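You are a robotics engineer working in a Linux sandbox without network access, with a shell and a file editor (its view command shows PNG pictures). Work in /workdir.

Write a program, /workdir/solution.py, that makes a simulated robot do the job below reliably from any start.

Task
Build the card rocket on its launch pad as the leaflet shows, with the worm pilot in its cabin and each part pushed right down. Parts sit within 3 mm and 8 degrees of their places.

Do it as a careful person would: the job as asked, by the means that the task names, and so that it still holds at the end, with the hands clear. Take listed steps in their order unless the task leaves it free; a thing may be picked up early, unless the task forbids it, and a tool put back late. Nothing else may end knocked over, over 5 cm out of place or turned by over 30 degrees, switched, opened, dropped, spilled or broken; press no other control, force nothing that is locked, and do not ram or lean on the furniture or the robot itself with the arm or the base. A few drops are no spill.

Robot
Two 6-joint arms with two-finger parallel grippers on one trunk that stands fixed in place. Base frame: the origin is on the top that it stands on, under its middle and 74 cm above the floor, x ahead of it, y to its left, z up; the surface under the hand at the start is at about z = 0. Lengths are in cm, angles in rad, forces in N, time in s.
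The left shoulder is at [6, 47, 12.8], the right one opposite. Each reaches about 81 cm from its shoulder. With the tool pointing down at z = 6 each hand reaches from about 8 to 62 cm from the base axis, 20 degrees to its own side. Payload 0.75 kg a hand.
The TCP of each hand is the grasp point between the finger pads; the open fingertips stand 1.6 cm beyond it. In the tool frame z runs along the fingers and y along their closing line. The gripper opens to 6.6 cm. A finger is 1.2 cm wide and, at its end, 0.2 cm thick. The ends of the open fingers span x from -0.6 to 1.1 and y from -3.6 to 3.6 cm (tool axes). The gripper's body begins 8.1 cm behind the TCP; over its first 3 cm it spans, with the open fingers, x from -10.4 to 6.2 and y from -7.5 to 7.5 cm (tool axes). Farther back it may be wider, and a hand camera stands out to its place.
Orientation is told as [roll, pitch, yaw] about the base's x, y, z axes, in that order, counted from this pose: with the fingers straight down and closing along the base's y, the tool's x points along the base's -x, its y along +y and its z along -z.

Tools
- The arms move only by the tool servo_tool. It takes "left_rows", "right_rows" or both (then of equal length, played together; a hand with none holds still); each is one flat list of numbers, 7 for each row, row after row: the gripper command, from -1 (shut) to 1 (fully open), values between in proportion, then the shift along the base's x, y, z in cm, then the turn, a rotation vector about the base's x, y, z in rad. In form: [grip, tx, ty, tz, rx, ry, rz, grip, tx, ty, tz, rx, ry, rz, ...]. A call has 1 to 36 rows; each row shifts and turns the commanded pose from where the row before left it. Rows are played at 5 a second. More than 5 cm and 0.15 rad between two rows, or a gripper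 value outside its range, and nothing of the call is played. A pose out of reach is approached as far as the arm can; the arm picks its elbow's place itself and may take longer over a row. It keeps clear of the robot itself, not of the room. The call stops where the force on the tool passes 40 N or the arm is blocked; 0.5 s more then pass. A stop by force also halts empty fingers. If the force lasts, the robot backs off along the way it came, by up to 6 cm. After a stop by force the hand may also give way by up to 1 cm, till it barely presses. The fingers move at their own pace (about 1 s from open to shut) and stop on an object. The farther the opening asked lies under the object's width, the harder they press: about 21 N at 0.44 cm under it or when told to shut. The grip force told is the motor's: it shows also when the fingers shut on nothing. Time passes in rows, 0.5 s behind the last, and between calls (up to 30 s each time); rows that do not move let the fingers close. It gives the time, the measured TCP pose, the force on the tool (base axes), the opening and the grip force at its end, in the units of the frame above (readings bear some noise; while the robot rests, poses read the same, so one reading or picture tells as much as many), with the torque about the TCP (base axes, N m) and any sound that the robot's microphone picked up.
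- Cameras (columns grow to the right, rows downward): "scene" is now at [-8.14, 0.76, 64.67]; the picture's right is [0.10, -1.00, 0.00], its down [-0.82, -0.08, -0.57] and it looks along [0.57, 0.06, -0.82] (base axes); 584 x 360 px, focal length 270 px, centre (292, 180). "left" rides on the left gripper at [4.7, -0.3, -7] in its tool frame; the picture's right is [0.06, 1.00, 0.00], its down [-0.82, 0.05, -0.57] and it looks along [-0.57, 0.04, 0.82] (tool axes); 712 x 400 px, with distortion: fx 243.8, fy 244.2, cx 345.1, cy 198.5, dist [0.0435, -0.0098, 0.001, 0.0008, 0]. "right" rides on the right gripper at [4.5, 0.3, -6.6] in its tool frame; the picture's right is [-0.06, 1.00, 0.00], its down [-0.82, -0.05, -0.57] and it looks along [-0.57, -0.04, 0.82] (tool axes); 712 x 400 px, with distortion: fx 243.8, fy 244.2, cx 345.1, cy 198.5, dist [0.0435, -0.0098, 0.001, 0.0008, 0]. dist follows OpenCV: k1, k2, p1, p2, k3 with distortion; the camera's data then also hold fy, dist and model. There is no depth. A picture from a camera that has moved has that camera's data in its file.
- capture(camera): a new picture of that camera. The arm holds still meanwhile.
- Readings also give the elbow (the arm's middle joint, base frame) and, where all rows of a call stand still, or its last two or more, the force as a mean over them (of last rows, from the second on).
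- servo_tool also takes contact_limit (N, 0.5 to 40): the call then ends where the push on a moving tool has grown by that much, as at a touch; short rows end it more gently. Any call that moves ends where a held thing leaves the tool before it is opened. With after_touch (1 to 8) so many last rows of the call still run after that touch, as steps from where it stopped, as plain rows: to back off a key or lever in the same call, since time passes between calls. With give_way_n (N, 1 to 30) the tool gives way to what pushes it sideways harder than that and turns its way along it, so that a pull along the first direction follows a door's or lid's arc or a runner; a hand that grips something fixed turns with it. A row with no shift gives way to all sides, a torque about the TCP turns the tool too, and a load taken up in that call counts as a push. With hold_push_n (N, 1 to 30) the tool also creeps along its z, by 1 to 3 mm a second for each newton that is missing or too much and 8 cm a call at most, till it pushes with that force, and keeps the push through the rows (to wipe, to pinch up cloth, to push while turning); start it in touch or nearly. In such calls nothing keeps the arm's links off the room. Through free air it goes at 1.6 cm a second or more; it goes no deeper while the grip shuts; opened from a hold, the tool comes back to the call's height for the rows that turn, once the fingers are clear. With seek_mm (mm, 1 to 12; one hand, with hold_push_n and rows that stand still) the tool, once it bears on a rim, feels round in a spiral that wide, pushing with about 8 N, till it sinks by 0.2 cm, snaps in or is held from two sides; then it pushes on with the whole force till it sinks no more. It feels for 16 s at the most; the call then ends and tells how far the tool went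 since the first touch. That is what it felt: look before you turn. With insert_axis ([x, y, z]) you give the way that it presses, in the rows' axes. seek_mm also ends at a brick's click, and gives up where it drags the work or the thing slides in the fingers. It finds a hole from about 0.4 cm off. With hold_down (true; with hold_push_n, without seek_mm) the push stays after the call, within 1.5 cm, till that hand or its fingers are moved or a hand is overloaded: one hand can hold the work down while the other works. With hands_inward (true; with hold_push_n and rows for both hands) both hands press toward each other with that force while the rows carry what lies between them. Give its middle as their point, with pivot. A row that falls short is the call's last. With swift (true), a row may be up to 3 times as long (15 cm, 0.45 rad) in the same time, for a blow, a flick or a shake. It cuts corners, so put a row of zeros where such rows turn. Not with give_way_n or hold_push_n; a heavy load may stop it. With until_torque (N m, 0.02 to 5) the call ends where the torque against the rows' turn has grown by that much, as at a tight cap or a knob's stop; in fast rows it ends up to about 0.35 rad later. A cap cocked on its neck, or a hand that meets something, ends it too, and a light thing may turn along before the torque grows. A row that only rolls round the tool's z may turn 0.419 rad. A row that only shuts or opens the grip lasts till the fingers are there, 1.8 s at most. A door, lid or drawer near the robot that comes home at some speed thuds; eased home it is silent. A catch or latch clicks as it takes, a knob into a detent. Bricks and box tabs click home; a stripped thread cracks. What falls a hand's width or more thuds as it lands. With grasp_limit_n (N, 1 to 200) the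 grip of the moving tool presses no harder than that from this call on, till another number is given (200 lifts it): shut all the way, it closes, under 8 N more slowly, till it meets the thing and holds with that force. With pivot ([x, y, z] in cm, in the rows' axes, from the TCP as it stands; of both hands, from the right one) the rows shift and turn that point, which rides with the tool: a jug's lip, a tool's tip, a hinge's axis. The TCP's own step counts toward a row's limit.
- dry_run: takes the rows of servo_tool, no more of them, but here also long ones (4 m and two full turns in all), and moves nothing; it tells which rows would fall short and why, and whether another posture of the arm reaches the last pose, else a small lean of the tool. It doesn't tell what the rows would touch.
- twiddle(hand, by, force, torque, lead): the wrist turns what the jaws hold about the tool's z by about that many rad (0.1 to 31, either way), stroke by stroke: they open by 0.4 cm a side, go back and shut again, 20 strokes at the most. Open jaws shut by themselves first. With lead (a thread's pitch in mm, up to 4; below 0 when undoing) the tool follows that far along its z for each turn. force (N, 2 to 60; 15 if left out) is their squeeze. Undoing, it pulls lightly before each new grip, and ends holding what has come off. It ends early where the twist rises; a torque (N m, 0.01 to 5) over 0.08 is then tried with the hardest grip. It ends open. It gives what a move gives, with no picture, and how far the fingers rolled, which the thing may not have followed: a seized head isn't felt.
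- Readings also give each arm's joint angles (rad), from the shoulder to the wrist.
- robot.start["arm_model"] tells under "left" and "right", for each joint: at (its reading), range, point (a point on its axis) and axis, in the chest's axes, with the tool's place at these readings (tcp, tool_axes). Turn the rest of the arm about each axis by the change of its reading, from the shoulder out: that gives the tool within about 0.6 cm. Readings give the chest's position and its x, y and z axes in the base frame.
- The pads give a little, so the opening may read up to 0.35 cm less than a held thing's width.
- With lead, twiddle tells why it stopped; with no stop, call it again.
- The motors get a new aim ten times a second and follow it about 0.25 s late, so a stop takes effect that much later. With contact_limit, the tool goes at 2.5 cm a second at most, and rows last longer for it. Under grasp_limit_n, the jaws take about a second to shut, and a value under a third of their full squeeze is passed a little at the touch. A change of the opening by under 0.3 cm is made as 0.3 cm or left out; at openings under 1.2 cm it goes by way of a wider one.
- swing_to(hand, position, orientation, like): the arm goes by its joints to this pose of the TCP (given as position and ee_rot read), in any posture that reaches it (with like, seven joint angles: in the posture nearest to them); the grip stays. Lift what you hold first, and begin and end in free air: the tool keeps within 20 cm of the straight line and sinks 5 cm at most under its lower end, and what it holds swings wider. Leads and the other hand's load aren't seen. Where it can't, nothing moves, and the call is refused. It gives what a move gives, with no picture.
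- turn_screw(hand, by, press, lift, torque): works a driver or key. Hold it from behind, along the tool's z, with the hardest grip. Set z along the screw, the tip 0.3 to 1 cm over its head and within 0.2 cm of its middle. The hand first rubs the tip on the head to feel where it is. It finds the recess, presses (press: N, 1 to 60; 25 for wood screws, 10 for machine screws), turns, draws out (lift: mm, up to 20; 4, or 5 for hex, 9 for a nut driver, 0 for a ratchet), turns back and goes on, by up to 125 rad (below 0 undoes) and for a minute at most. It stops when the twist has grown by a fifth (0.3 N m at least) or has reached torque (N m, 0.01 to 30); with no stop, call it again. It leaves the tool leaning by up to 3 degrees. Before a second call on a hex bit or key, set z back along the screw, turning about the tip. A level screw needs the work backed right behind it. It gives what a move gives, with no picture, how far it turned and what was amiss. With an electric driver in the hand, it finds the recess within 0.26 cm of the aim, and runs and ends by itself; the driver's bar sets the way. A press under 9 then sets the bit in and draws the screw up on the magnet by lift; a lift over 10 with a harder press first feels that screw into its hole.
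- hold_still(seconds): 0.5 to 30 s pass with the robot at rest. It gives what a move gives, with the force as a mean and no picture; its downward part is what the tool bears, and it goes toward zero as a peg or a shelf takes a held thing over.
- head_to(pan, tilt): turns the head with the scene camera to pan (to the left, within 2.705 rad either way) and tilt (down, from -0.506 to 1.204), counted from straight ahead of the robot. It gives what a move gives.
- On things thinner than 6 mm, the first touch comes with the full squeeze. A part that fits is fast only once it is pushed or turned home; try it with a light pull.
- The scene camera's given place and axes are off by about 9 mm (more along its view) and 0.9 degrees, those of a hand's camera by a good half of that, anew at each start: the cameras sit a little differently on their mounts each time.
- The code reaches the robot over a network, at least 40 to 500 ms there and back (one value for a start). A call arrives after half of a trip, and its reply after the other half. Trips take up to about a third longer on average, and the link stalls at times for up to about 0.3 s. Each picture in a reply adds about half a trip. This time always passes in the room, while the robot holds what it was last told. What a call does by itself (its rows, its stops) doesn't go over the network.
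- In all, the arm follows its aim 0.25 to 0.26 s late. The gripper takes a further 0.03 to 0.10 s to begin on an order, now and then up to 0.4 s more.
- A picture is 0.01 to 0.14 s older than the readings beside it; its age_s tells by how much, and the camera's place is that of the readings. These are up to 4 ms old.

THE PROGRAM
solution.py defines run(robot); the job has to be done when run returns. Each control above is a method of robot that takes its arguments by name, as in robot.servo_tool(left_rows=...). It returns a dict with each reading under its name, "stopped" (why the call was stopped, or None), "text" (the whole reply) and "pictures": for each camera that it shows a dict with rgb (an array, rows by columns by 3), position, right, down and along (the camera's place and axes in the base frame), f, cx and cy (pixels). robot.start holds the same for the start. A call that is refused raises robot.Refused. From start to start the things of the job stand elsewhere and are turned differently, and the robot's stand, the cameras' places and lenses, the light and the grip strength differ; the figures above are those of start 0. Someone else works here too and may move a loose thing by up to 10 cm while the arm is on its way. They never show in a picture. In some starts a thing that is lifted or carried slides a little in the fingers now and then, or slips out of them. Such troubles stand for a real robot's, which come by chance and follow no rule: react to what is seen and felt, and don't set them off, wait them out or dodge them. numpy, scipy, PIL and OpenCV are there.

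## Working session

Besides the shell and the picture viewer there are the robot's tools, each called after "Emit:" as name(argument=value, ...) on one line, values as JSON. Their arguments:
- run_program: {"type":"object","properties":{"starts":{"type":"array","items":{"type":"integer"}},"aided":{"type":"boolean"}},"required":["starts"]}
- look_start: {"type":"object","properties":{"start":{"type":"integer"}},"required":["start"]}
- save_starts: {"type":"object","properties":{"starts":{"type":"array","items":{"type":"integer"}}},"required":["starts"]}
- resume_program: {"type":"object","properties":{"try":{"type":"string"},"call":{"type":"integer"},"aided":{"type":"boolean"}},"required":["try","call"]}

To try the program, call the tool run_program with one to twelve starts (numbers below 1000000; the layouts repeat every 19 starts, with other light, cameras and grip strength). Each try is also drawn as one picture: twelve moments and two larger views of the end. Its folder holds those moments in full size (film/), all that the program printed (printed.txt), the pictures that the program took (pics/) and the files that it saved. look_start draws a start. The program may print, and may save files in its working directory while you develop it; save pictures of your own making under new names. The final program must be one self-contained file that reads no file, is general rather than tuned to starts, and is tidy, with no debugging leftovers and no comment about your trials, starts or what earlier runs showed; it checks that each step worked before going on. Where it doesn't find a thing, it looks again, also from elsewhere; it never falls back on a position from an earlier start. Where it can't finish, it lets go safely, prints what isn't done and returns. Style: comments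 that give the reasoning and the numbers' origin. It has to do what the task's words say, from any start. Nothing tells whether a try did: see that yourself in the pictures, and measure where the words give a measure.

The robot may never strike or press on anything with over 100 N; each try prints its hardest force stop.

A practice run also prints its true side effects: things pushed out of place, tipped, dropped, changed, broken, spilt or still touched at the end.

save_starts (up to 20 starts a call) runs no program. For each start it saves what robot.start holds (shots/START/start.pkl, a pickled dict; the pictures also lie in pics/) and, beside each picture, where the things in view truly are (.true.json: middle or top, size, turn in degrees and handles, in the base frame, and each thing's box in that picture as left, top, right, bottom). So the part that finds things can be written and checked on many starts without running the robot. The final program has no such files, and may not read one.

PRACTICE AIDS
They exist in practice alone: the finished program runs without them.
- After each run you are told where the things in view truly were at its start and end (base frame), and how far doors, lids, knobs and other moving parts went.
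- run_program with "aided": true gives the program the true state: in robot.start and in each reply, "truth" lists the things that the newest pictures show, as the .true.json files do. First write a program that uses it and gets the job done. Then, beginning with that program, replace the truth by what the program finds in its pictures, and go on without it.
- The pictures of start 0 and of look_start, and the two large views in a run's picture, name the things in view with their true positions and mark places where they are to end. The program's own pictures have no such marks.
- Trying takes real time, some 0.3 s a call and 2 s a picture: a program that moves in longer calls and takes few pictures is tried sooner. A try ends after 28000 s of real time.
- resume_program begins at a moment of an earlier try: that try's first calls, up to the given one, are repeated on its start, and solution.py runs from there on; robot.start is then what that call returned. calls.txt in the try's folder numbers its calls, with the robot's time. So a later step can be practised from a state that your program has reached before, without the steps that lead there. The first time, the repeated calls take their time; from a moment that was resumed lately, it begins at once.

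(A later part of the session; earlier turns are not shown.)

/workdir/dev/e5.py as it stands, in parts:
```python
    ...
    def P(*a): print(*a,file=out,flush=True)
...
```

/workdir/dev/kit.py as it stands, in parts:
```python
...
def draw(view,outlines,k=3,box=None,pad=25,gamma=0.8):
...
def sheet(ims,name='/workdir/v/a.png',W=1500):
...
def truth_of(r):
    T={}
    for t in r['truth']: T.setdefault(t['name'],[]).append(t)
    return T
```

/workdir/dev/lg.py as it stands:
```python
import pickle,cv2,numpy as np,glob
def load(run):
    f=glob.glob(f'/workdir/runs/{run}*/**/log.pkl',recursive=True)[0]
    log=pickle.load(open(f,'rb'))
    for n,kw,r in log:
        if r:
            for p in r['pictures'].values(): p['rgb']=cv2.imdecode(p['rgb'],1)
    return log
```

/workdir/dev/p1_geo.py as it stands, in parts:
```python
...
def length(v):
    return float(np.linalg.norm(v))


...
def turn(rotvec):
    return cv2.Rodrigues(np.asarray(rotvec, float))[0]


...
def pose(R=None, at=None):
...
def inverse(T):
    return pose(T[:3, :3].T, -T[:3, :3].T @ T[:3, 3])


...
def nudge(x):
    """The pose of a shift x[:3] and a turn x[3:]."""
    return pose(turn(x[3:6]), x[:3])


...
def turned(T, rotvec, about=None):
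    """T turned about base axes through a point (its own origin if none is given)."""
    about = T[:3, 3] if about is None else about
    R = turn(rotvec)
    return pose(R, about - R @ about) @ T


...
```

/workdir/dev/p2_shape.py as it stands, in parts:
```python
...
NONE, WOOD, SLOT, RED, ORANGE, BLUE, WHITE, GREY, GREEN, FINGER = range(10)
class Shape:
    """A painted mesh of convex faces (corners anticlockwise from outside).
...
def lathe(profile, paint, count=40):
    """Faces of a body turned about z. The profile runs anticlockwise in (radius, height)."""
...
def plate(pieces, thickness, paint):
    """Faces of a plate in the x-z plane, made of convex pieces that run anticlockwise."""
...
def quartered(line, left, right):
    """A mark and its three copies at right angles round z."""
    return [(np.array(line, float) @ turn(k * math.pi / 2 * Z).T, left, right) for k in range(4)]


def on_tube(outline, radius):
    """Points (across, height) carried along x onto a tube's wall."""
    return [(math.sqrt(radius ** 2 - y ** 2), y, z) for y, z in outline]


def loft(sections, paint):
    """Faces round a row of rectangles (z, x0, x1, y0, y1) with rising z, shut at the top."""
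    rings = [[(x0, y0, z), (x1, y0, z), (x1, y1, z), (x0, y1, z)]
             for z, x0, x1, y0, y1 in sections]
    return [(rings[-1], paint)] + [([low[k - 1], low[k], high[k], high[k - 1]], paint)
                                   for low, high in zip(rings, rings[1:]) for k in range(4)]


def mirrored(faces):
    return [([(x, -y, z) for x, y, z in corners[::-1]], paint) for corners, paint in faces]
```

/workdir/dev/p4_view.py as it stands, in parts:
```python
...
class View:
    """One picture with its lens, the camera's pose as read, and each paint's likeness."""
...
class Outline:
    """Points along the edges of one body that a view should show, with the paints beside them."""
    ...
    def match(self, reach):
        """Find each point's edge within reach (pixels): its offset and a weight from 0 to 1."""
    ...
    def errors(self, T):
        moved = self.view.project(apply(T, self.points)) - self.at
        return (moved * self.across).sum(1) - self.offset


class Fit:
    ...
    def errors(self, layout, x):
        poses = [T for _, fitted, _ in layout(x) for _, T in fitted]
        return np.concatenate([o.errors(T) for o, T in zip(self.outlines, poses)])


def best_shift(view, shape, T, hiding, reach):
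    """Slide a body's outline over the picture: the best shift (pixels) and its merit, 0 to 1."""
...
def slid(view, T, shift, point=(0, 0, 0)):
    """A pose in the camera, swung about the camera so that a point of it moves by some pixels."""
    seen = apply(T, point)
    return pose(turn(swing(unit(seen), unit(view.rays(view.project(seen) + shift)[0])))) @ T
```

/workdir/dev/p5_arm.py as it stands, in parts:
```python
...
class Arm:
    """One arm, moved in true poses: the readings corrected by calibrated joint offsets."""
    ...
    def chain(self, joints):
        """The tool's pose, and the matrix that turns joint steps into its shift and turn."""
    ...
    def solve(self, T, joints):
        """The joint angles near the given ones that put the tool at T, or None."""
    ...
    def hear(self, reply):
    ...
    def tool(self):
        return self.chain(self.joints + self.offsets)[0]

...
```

View /workdir/v/a.png

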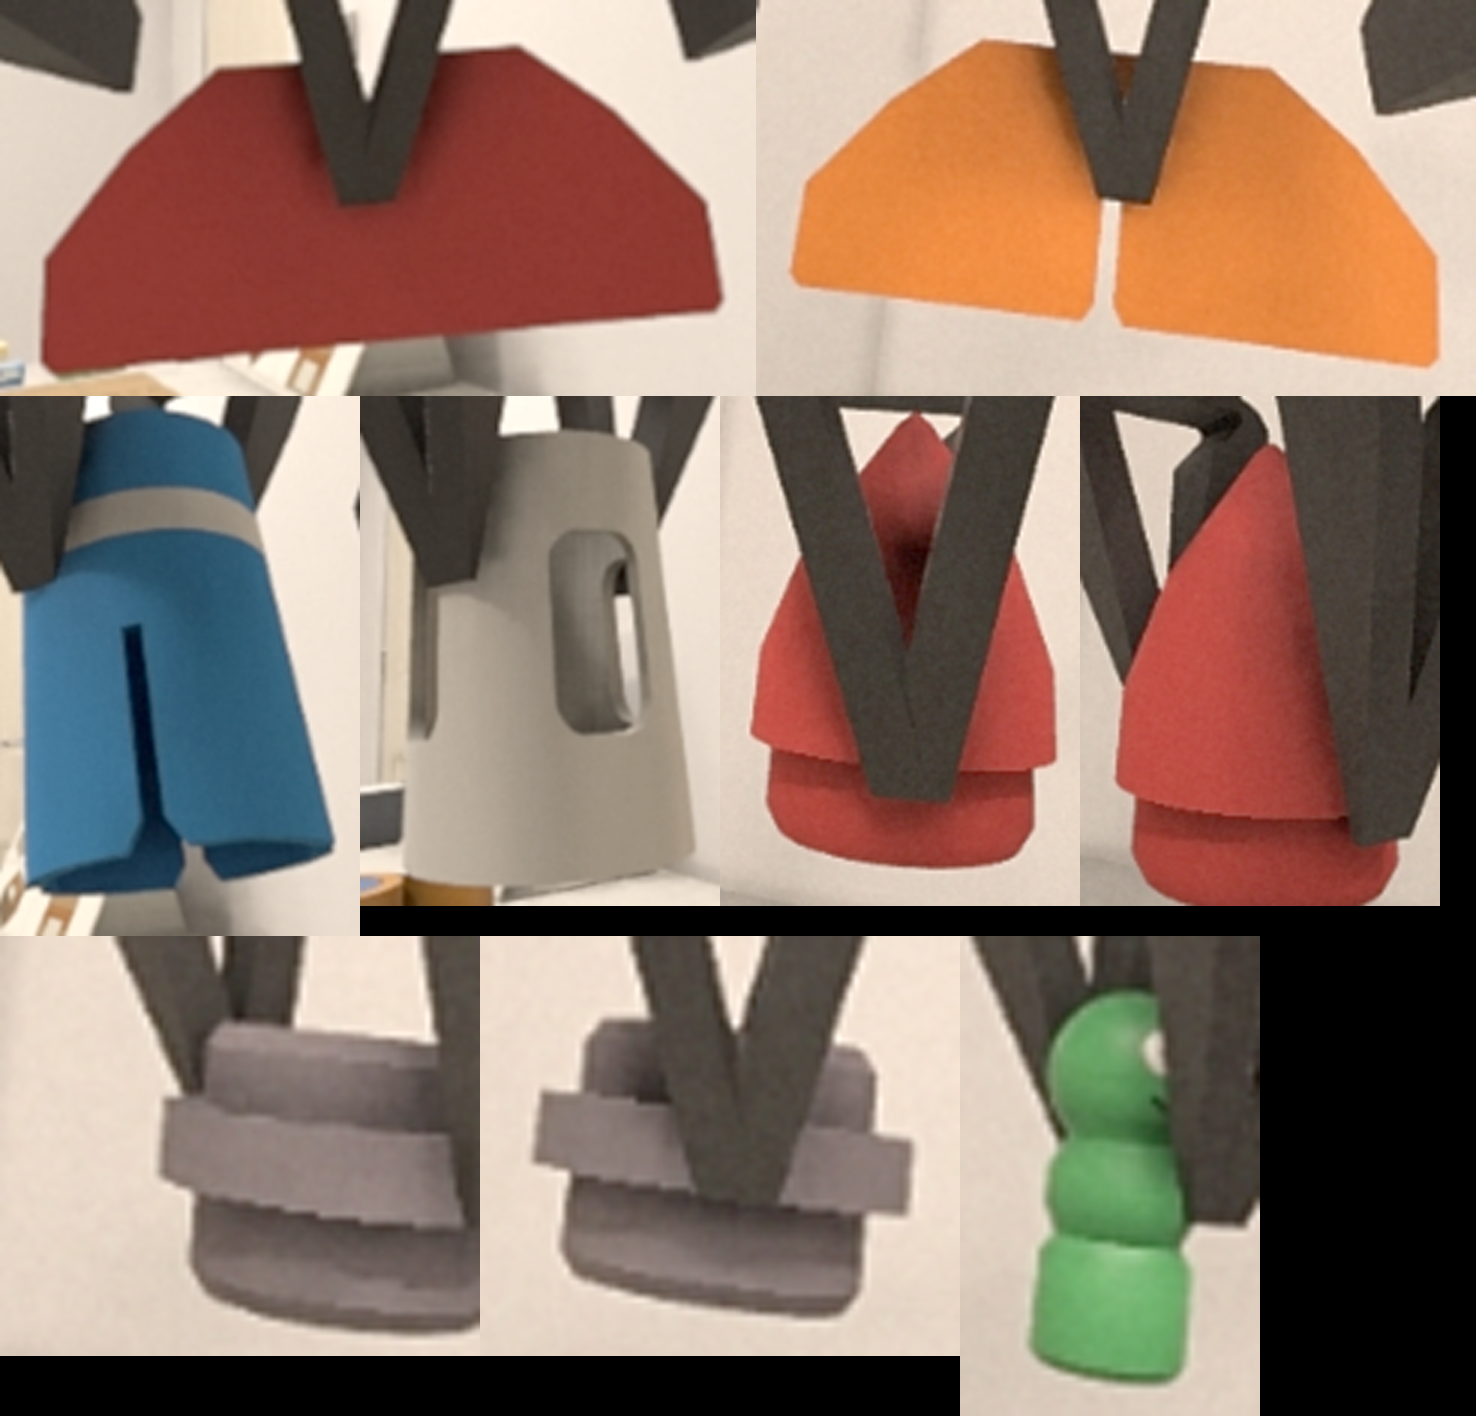

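```bash
cd /workdir/dev; python3 -c "
from kit import *
log=load('012')
k=0
for i,(n,kw,r) in enumerate(log):
    if n=='note': print(kw[1])
    if n=='servo_tool':
        side='left' if 'left_rows' in kw else 'right'
        rows=np.reshape(kw[side+'_rows'],(-1,7))
        extra=[l for l in r['text'].split('\n') if not l.startswith(('time','left_','right_','chest','head','left joints','right joints'))]
        d=np.array(r[side+'_position'])-prev[side+'_position']
        if length(d-rows[:,1:4].sum(0))>1.8 or extra: print('   ',i,side,len(rows),rows[:,1:4].sum(0),d,np.round(r[side+'_position'],1),np.round(r[side+'_ee_rot'],2),np.round(r[side+'_joint angles'],2),extra)
    if r and 'left_position' in r: prev=r
" | head -60
```

```text
('fin card', 0, 'own')
    15 left 11 [ 7.074 -3.627  2.27 ] [ 6.8  -3.78  4.1 ] [26.8  3.3 23.2] [ 0.   -0.04 -0.35] [ 1.14  0.46  0.    0.92 -0.03  1.75  0.78] []
    16 right 16 [-2.058 21.741 -1.4  ] [-2.13 19.26 -0.25] [22.8 -8.7 24. ] [ 0.07 -1.16  1.04] [ 1.18 -0.34  0.    2.29 -0.99  0.06  1.04] ["right hand out of reach, approached as far as the arm can: row 15 (row 15: the arm can't take that pose from this posture; short by 1.0 cm and 0.07 rad)"]
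('fin card', 0, 'far')
    20 right 4 [2.6   8.991 0.214] [1.31 5.59 0.14] [24.1 -3.1 24.1] [-0.06 -1.25  1.23] [ 1.19 -0.15  0.    2.16 -3.01  0.12  3.  ] ['right hand out of reach, approached as far as the arm can: row 3 (row 3: joint 4, 6 at its end (1 is at the shoulder); short by 1.1 cm and 0.035 rad)']
('fin card', 0, 'side')
    24 right 6 [ 0.816  2.497 -3.142] [ 0.1   0.5  -1.33] [24.2 -2.6 22.7] [-0.24 -1.37  1.4 ] [ 1.19 -0.08  0.    2.24 -3.06  0.39  3.03] ['right hand out of reach, approached as far as the arm can: row 2 (row 2: joint 4, 6 at its end (1 is at the shoulder); short by 0.4 cm and 0.052 rad)']
('fin card', 0, 'below')
    29 right 5 [ 0.507  1.515 -1.511] [-0.07  0.31 -0.46] [24.1 -2.3 22.1] [-0.41 -1.46  1.58] [ 1.2  -0.03  0.    2.28 -3.06  0.58  3.03] ['right hand out of reach, approached as far as the arm can: row 2 (row 2: joint 4, 6 at its end (1 is at the shoulder); short by 0.5 cm and 0.087 rad)']
('fin card', 0, 'below2')
    33 right 2 [1.083 1.813 3.204] [0.45 1.3  0.37] [24.5 -1.  22.4] [-0.19 -1.37  1.36] [ 1.2  -0.03  0.    2.19 -3.05  0.39  3.03] ['right hand out of reach, approached as far as the arm can: row 2 (row 2: joint 4, 6 at its end (1 is at the shoulder); short by 1.2 cm and 0.105 rad)']
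('fin card', 0, 'side2')
    37 right 2 [-1.706 -5.393  0.613] [-1.39 -3.34  1.11] [23.1 -4.3 23.6] [-0.25 -1.31  1.44] [ 1.2  -0.18  0.    2.26 -3.07  0.26  3.01] ['right hand out of reach, approached as far as the arm can: row 2 (row 2: joint 4, 6 at its end (1 is at the shoulder); short by 1.9 cm and 0.052 rad)']
('fin card', 0, 'far2')
    48 left 5 [ 0.194 -0.288 15.275] [ 0.28 -0.41 13.41] [20.1  7.  18.7] [ 0.   -0.02 -1.51] [ 1.23  0.21  0.    1.43  0.    1.48 -0.28] []
('fin card', 1, 'own')
    63 left 16 [ -2.343 -20.213  -2.316] [ -2.54 -18.05  -1.16] [22.5  9.9 23.7] [-0.34 -1.14 -0.74] [ 1.19 -0.38  0.    2.33 -1.2   0.08  1.38] ["left hand out of reach, approached as far as the arm can: row 15 (row 15: the arm can't take that pose from this posture; short by 0.8 cm and 0.07 rad)"]
('fin card', 1, 'far')
    67 left 3 [ 2.58  -8.694  0.129] [ 1.08 -4.57 -0.45] [23.6  5.3 23.2] [-0.31 -1.2  -0.82] [ 1.18 -0.21  0.    2.24 -2.88  0.11  3.01] ['left hand out of reach, approached as far as the arm can: row 2 (row 2: joint 6 at its end (1 is at the shoulder); short by 1.1 cm and 0.035 rad)']
('fin card', 1, 'side')
    71 left 6 [ 1.318 -3.591 -3.285] [ 0.23 -0.27 -0.19] [23.8  5.  23.1] [-0.27 -1.27 -0.87] [ 1.19 -0.18  0.    2.26 -2.96  0.22  3.05] ['left hand out of reach, approached as far as the arm can: row 1 (row 1: joint 6 at its end (1 is at the shoulder); short by 0.6 cm and 0.035 rad)']
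('fin card', 1, 'below')
    76 left 6 [ 0.877 -2.732 -2.888] [ 0.07 -0.23 -0.13] [23.8  4.7 22.8] [-0.3  -1.31 -0.84] [ 1.19 -0.17  0.    2.28 -2.98  0.3   3.07] ['left hand out of reach, approached as far as the arm can: row 1 (row 1: joint 6 at its end (1 is at the shoulder); short by 0.4 cm and 0.052 rad)']
('fin card', 1, 'below2')
    80 left 1 [ 1.1   -3.026  0.949] [ 0.27 -1.12 -0.04] [24.1  3.6 22.7] [-0.24 -1.3  -0.9 ] [ 1.2  -0.13  0.    2.24 -2.97  0.27  3.06] ['left hand out of reach, approached as far as the arm can: row 1 (row 1: joint 6 at its end (1 is at the shoulder); short by 2.0 cm and 0.035 rad)']
('fin card', 1, 'side2')
    84 left 2 [-1.748  4.448  1.092] [-1.02  2.01  0.1 ] [23.   5.5 22.8] [-0.18 -1.29 -0.98] [ 1.2  -0.21  0.    2.3  -2.98  0.25  3.05] ['left hand out of reach, approached as far as the arm can: row 2 (row 2: joint 6 at its end (1 is at the shoulder); short by 2.0 cm and 0.017 rad)']
('fin card', 1, 'far2')
('slit tube', 0, 'own')
    108 right 16 [-1.971 21.503 -3.499] [-2.01 18.43 -2.21] [23.  -9.3 22.5] [ 0.13 -1.12  0.96] [ 1.19 -0.33  0.    2.31 -1.15  0.09  1.24] ["right hand out of reach, approached as far as the arm can: row 14 (row 14: the arm can't take that pose from this posture; short by 0.3 cm and 0.017 rad)"]
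('slit tube', 0, 'far')
    112 right 4 [ 2.428  9.576 -0.029] [ 1.57  7.05 -0.77] [24.6 -2.2 21.7] [-0.1  -1.24  1.27] [ 1.19 -0.08  0.    2.17 -3.04  0.2   3.01] ['right hand out of reach, approached as far as the arm can: row 4 (row 4: joint 4, 6 at its end (1 is at the shoulder); short by 2.4 cm and 0.087 rad)']
('slit tube', 0, 'side')
    116 right 6 [ 0.357  1.62  -2.456] [-0.24  0.54 -0.71] [24.4 -1.6 21. ] [-0.25 -1.38  1.42] [ 1.2  -0.01  0.    2.24 -3.06  0.47  3.03] ['right hand out of reach, approached as far as the arm can: row 2 (row 2: joint 4, 6 at its end (1 is at the shoulder); short by 0.3 cm and 0.052 rad)']
('slit tube', 0, 'below')
    121 right 5 [ 0.383  0.524 -1.489] [-0.07  0.1  -0.34] [24.3 -1.5 20.5] [-0.44 -1.47  1.6 ] [ 1.21  0.03  0.    2.28 -3.06  0.64  3.04] ['right hand out of reach, approached as far as the arm can: row 2 (row 2: joint 4, 6 at its end (1 is at the shoulder); short by 0.6 cm and 0.087 rad)']
('slit tube', 0, 'below2')
    125 right 2 [0.904 1.143 3.118] [0.08 0.59 0.74] [24.3 -1.  21.1] [-0.19 -1.38  1.36] [ 1.21 -0.    0.    2.21 -3.05  0.45  3.03] ['right hand out of reach, approached as far as the arm can: row 2 (row 2: joint 4, 6 at its end (1 is at the shoulder); short by 1.0 cm and 0.105 rad)']
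('slit tube', 0, 'side2')
    129 right 2 [-1.539 -5.408  0.213] [-1.09 -2.61  0.46] [23.2 -3.6 21.7] [-0.22 -1.33  1.4 ] [ 1.2  -0.11  0.    2.28 -3.07  0.36  3.02] ['right hand out of reach, approached as far as the arm can: row 2 (row 2: joint 4, 6 at its end (1 is at the shoulder); short by 2.8 cm and 0.052 rad)']
('slit tube', 0, 'far2')
('cabin tube', 0, 'own')
    155 right 16 [-2.444 21.345 -2.729] [-2.52 18.89 -2.05] [23.  -8.4 22.9] [ 0.09 -1.14  1.01] [ 1.18 -0.31  0.    2.29 -1.19  0.06  1.26] ["right hand out of reach, approached as far as the arm can: row 15 (row 15: the arm can't take that pose from this posture; short by 1.0 cm and 0.087 rad)"]
('cabin tube', 0, 'far')
    159 right 3 [2.376 8.731 0.352] [ 1.38  5.93 -0.28] [24.4 -2.5 22.5] [-0.   -1.23  1.17] [ 1.19 -0.1   0.    2.16 -3.    0.14  3.  ] ['right hand out of reach, approached as far as the arm can: row 3 (row 3: joint 4, 6 at its end (1 is at the shoulder); short by 2.7 cm and 0.087 rad)']
('cabin tube', 0, 'side')
    163 right 6 [ 0.515  1.906 -2.564] [ 0.03  0.5  -0.92] [24.5 -1.9 21.7] [-0.22 -1.37  1.39] [ 1.19 -0.04  0.    2.23 -3.06  0.43  3.03] ['right hand out of reach, approached as far as the arm can: row 2 (row 2: joint 4, 6 at its end (1 is at the shoulder); short by 0.4 cm and 0.052 rad)']
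('cabin tube', 0, 'below')
    168 right 5 [ 0.21   0.844 -1.493] [-0.1   0.27 -0.31] [24.4 -1.7 21.3] [-0.45 -1.46  1.61] [ 1.2   0.01  0.    2.27 -3.07  0.6   3.03] ['right hand out of reach, approached as far as the arm can: row 2 (row 2: joint 4, 6 at its end (1 is at the shoulder); short by 0.5 cm and 0.087 rad)']
('cabin tube', 0, 'below2')
    172 right 2 [0.816 1.272 3.058] [0.13 0.61 0.53] [24.5 -1.1 21.7] [-0.22 -1.38  1.39] [ 1.2  -0.02  0.    2.21 -3.06  0.43  3.03] ['right hand out of reach, approached as far as the arm can: row 2 (row 2: joint 4, 6 at its end (1 is at the shoulder); short by 1.1 cm and 0.105 rad)']
('cabin tube', 0, 'side2')
    176 right 2 [-1.683 -5.32   0.327] [-1.01 -2.67  0.56] [23.4 -3.7 22.3] [-0.22 -1.32  1.4 ] [ 1.2  -0.13  0.    2.27 -3.07  0.33  3.02] ['right hand out of reach, approached as far as the arm can: row 2 (row 2: joint 4, 6 at its end (1 is at the shoulder); short by 2.5 cm and 0.052 rad)']
('cabin tube', 0, 'far2')
('cabin deck', 0, 'own')
    201 right 7 [-16.577  10.711   3.271] [-16.77  10.7    5.12] [26.8 -3.4 23.3] [-0.01 -0.04  0.46] [ 1.14  0.45  0.    0.92 -0.04  1.74  0.68] []
    202 left 16 [ -2.158 -20.14   -1.564] [ -2.3  -18.39  -0.62] [22.4  9.3 24. ] [-0.3  -1.15 -0.81] [ 1.18 -0.37  0.    2.32 -1.1   0.04  1.24] ["left hand out of reach, approached as far as the arm can: row 15 (row 15: the arm can't take that pose from this posture; short by 0.4 cm and 0.035 rad)"]
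('cabin deck', 0, 'far')
    206 left 3 [ 2.735 -8.133  0.321] [ 0.02 -0.3  -0.44] [22.4  9.  23.6] [-0.28 -1.15 -0.84] [ 1.18 -0.35  0.    2.32 -1.19  0.03  1.33] ["left hand out of reach, approached as far as the arm can: row 1 (row 1: the arm can't take that pose from this posture; short by 2.5 cm and 0.052 rad)"]
('cabin deck', 0, 'side')
```

```bash
cd /workdir/dev
cat > shapes_dev.py <<'EOF'
def card_shape(paint,notch_up,c=0.15,side=1.5,mx=4.5,mz=3.3,top=3.0,nw=0.17,nd=2.4,nc=0.2,ncz=0.2,L=5.8,H=4.8,t=0.3):
    rim=[(L-c,0),(L,c),(L,side),(mx,mz),(top,H)]
    if notch_up: half=[(nw,0)]+rim+[(nw+nc,H),(nw,H-ncz),(nw,nd)]; web=[(-nw,0),(nw,0),(nw,nd),(-nw,nd)]
    else: half=[(nw+nc,0)]+rim+[(nw,H),(nw,nd),(nw,ncz)]; web=[(-nw,nd),(nw,nd),(nw,H),(-nw,H)]
    return Shape(plate([half,[(-x,z) for x,z in half[::-1]],web],t,paint))
def tube_shape(r=2.1,b0=5.2,b1=5.9,sw=0.17,sl=3.6,fw=0.4,fz=0.35,R=2.4,H=7.2):
    faces=lathe([(R,0),(R,b0),(R,b1),(R,H),(r,H),(r,0),(R,0)],[BLUE,WHITE,BLUE,BLUE,BLUE,BLUE])
    slit=on_tube([(-fw,0),(-sw,fz),(-sw,sl),(sw,sl),(sw,fz),(fw,0)],R)
    return Shape(faces,quartered(slit,BLUE,NONE))
def cabin_shape(r=2.1,w=0.85,z0=1.9,z1=4.9,c=0.35,R=2.4,H=6.4):
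    faces=lathe([(R,0),(R,H),(r,H),(r,0),(R,0)],WHITE)
    win=[(-w+c,z0),(-w,z0+c),(-w,z1-c),(-w+c,z1),(0,z1),(w-c,z1),(w,z1-c),(w,z0+c),(w-c,z0),(0,z0),(-w+c,z0)]
    return Shape(faces,quartered(on_tube(win,R),WHITE,NONE))
def deck_shape(r=2.07,c=0.22,cz=0.22,f0=1.5,f1=2.3,s=1.05,sc=0.2,sd=1.5,R=2.6,H=3.5):
    return Shape(lathe([(0,0),(r-c,0),(r,cz),(r,f0),(R,f0),(R,f1),(r,f1),(r,H-cz),(r-c,H),(s+sc,H),(s,H-sc),(s,H-sd),(0,H-sd)],GREY))
def worm_shape(r=1.0,c=0.1,f=1.55,fc=0.15,br=0.95,bz=2.15,hr=1.1,n1=0.78,n2=0.7,nz=2.9,H=5.0):
    hz=H-hr; a0=math.asin((nz-hz)/hr)
    head=[(hr*math.cos(a),hz+hr*math.sin(a)) for a in np.linspace(a0*.7,math.pi/2,9)]
    return Shape(lathe([(0,0),(r-c,0),(r,c),(r,f-fc),(n1,f),(br*.97,bz-.25),(br,bz),(br*.95,bz+.3),(n2,nz)]+head,GREEN,24))
def cone_shape(r=2.07,c=0.22,cz=0.3,f=1.3,z1=2.3,r2=2.15,r3=1.65,r4=1.0,r5=0.3,R=2.4,H=6.6):
    return Shape(lathe([(0,0),(r-c,0),(r,cz),(r,f),(R,f),(R,z1),(r2,3.4),(r3,4.5),(r4,5.5),(r5,6.35),(0,H)],RED))
EOF
cat > t10.py <<'EOF'
from kit import *
import json,inspect,pickle
exec(open('shapes_dev.py').read())
CAL0={'left':([-0.2,0.5,-0.3,-0.1,1.2,-2.9],[-0.07,0.18,0.16],[-0.4,0.1,0.2]),'right':([-0.5,0.2,-0.1,0.5,0.9,3.0],[0.16,0.25,-1.62],[.1,.2,.2])}
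log=load('012')
class RB: start=log[0][2]
arms={s:Arm(RB,s) for s in ('left','right')}
for s,A in arms.items(): A.offsets=np.radians(CAL0[s][0]); A.mount_error=np.r_[CAL0[s][1],np.radians(CAL0[s][2])]
TR=truth_of(RB.start)
f=loft([(-6.5,-3.0,2.3,0.8,3.3),(-3.0,-1.876,1.634,0.448,2.247),(1.577,-0.242,0.752,-0.007,0.141)],FINGER); FING=[Shape(f),Shape(mirrored(f))]
def fingers(T,o): return [(FING[k],T@pose(at=[0,s*o/2,0])) for k,s in enumerate((1,-1))]
def truepose(t):
    T=pose(turn(math.radians(t['yaw'])*Z),t['centre'])
    if t['tilt']: T=turned(T,[-math.radians(t['tilt']),0,0])
    return T@pose(at=[0,0,-t['size'][2]/2])
def cam(A,v):
    q=A.solve(v.read@inverse(A.given_mount),A.joints); T=A.chain(q+A.offsets)[0]; return T,T@A.mount
items={}
last={}
for n,kw,r in log[1:]:
    if n=='note': tag=kw[1]
    elif n=='capture':
        A=arms[kw['camera']]; v=View(r['pictures'][A.side],A.white); T,C=cam(A,v)
        if tag[2]=='own': H=A; inhand=inverse(grasp[A.side])@truepose(TR[tag[0]][tag[1]])
        hid=fingers(T,A.opening)+(fingers(H.tool,H.opening) if H is not A else [])
        if tag[2] in ('own','side','side2','below2','below'): items.setdefault(tag[:2],[]).append([v,inverse(C)@H.tool@inhand,[(s,inverse(C)@t) for s,t in hid]])
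    else:
        for A in arms.values(): A.hear(r)
        if 'grasp_limit_n' in kw: grasp={s:A.tool for s,A in arms.items()}
for A in arms.values(): A.hear(RB.start)
for key,files in {('cabin tube',0):['003_left','007_left','025_left'],('slit tube',0):['011_left','014_left'],('fin card',0):['022_left'],('fin card',1):['038_right'],('worm pilot',0):['046_right','038_right'],('nose cone',0):['053_right','046_right'],('cabin deck',0):['057_right','061_right']}.items():
    for fn in files:
        p=json.load(open(f'/workdir/runs/004_start0/pics/{fn}.json')); p['rgb']=cv2.imread(f'/workdir/runs/004_start0/pics/{fn}.png')[...,::-1]
        A=arms[fn[4:]]; v=View(p,A.white); T,C=cam(A,v)
        items[key].append([v,inverse(C)@truepose(TR[key[0]][key[1]]),[(s,inverse(C)@t) for s,t in fingers(T,6.6)]])
def tie(shape,P):
    E=np.concatenate([shape.edges,shape.marks]); d=E[:,1]-E[:,0]
    t=np.clip(((P[:,None]-E[:,0])*d).sum(2)/(d*d).sum(1),0,1); k=np.linalg.norm(E[:,0]+t[...,None]*d-P[:,None],axis=2).argmin(1)
    return k,t[np.arange(len(P)),k][:,None],E[k]
def untie(shape,k,t,E0):
    E=np.concatenate([shape.edges,shape.marks])[k]; flip=np.linalg.norm(E-E0,axis=(1,2))>np.linalg.norm(E[:,::-1]-E0,axis=(1,2)); E[flip]=E[flip,::-1]
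    return E[:,0]*(1-t)+E[:,1]*t
def shapefit(key,make,fixed=(),args=(),use=None,**init):
    g={k:p.default for k,p in inspect.signature(make).parameters.items() if p.default is not inspect._empty}; g.update(init); g0=dict(g)
    names=[k for k in g if k not in fixed]; V=[it for i,it in enumerate(items[key]) if use is None or i in use]
    for it in V:
        S=make(*args,**g); sh,m=best_shift(it[0],S,it[1],it[2],10); it[1]=slid(it[0],it[1],sh)
    for reach in (6,5,4,3,3,2,2,2):
        S=make(*args,**g); O=[]
        for v,T,hid in V: o=Outline(v,S,T,[(S,T)]+hid,1.5); o.match(reach); O.append(o)
        ties=[tie(S,o.points) for o in O]
        def err(S2):
            for o,t in zip(O,ties): o.points=untie(S2,*t)
            return np.concatenate([o.errors(it[1]) for o,it in zip(O,V)])
        e=err(S); J=[(err(make(*args,**{**g,k:g[k]+.01}))-e)/.01 for k in names]; err(S)
        for i in range(len(V)):
            for d in np.eye(6)*1e-4: J.append((np.concatenate([o.errors(it[1]@nudge(d*(j==i))) for j,(o,it) in enumerate(zip(O,V))])-e)/1e-4)
        J=np.array(J).T; w0=np.concatenate([o.weight for o in O]); pr=1/np.r_[[.15 if reach<6 else .01]*len(names),([.2]*3+[.03]*3)*len(V)]**2; x=np.zeros(J.shape[1])
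        for tol in np.geomspace(reach,max(reach/4,.5),5):
            w=w0/(1+((e+J@x)/tol)**2)**2; N=J.T@(w[:,None]*J)+np.diag(pr); x=-np.linalg.solve(N,J.T@(w*e))
        for k,d in zip(names,x): g[k]+=d
        for i,it in enumerate(V): it[1]=it[1]@nudge(x[len(names)+6*i:][:6])
    sd=np.sqrt(np.diag(np.linalg.inv(N)))
    print(key,' '.join('%s=%.3f(%.2f)'%(k,g[k],s) for k,s in zip(names,sd)),'med',np.median(np.abs(e[w0>.2])).round(2))
    return [draw(o.view,[o],2,pad=8,gamma=.7) for o in O if len(o.at)]
if __name__=='__main__':
    ims=[]
    ims+=shapefit(('fin card',0),card_shape,('L','H','t'),(RED,True),use=(1,4,5))
    ims+=shapefit(('fin card',1),card_shape,('L','H','t'),(ORANGE,False),use=(1,4,5))
    ims+=shapefit(('slit tube',0),tube_shape,('R','H'),use=(0,1,4,5,6))
    ims+=shapefit(('cabin tube',0),cabin_shape,('R','H'),use=(0,1,4,5,6,7))
    ims+=shapefit(('cabin deck',0),deck_shape,('R','H'),use=(0,1,4,5,6))
    ims+=shapefit(('worm pilot',0),worm_shape,('H',),use=(0,1,4,5,6))
    ims+=shapefit(('nose cone',0),cone_shape,('R','H'),use=(0,1,2,4,5,6))
    sheet(ims,W=1700)
EOF
time python3 t10.py
```

```text
('fin card', 0) c=0.249(0.02) side=1.795(0.02) mx=4.395(0.05) mz=3.506(0.05) top=2.807(0.02) nw=0.169(0.01) nd=2.368(0.03) nc=0.197(0.03) ncz=0.350(0.05) med 0.13
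('fin card', 1) c=0.199(0.02) side=1.793(0.02) mx=4.375(0.05) mz=3.525(0.05) top=2.811(0.02) nw=0.170(0.01) nd=2.365(0.05) nc=0.212(0.04) ncz=0.320(0.06) med 0.08
('slit tube', 0) r=2.087(0.00) b0=4.594(0.01) b1=5.413(0.01) sw=0.122(0.01) sl=2.994(0.03) fw=0.329(0.04) fz=0.303(0.06) med 0.16
('cabin tube', 0) r=2.078(0.00) w=0.849(0.00) z0=1.725(0.01) z1=4.685(0.01) c=0.302(0.01) med 0.13
('cabin deck', 0) r=2.060(0.01) c=0.196(0.01) cz=0.280(0.02) f0=1.392(0.01) f1=2.397(0.01) s=1.102(0.01) sc=0.102(0.03) sd=1.512(0.05) med 0.12
('worm pilot', 0) r=1.034(0.02) c=0.175(0.06) f=1.505(0.09) fc=0.251(0.12) br=1.018(0.02) bz=2.254(0.07) hr=1.108(0.02) n1=0.852(0.05) n2=0.732(0.10) nz=2.944(0.10) med 0.12
('nose cone', 0) r=2.061(0.01) c=0.198(0.01) cz=0.305(0.02) f=1.200(0.01) z1=2.379(0.03) r2=2.077(0.01) r3=1.624(0.01) r4=0.914(0.01) r5=0.338(0.01) med 0.1
real	0m16.396s
user	0m22.416s
sys	0m0.765s
```

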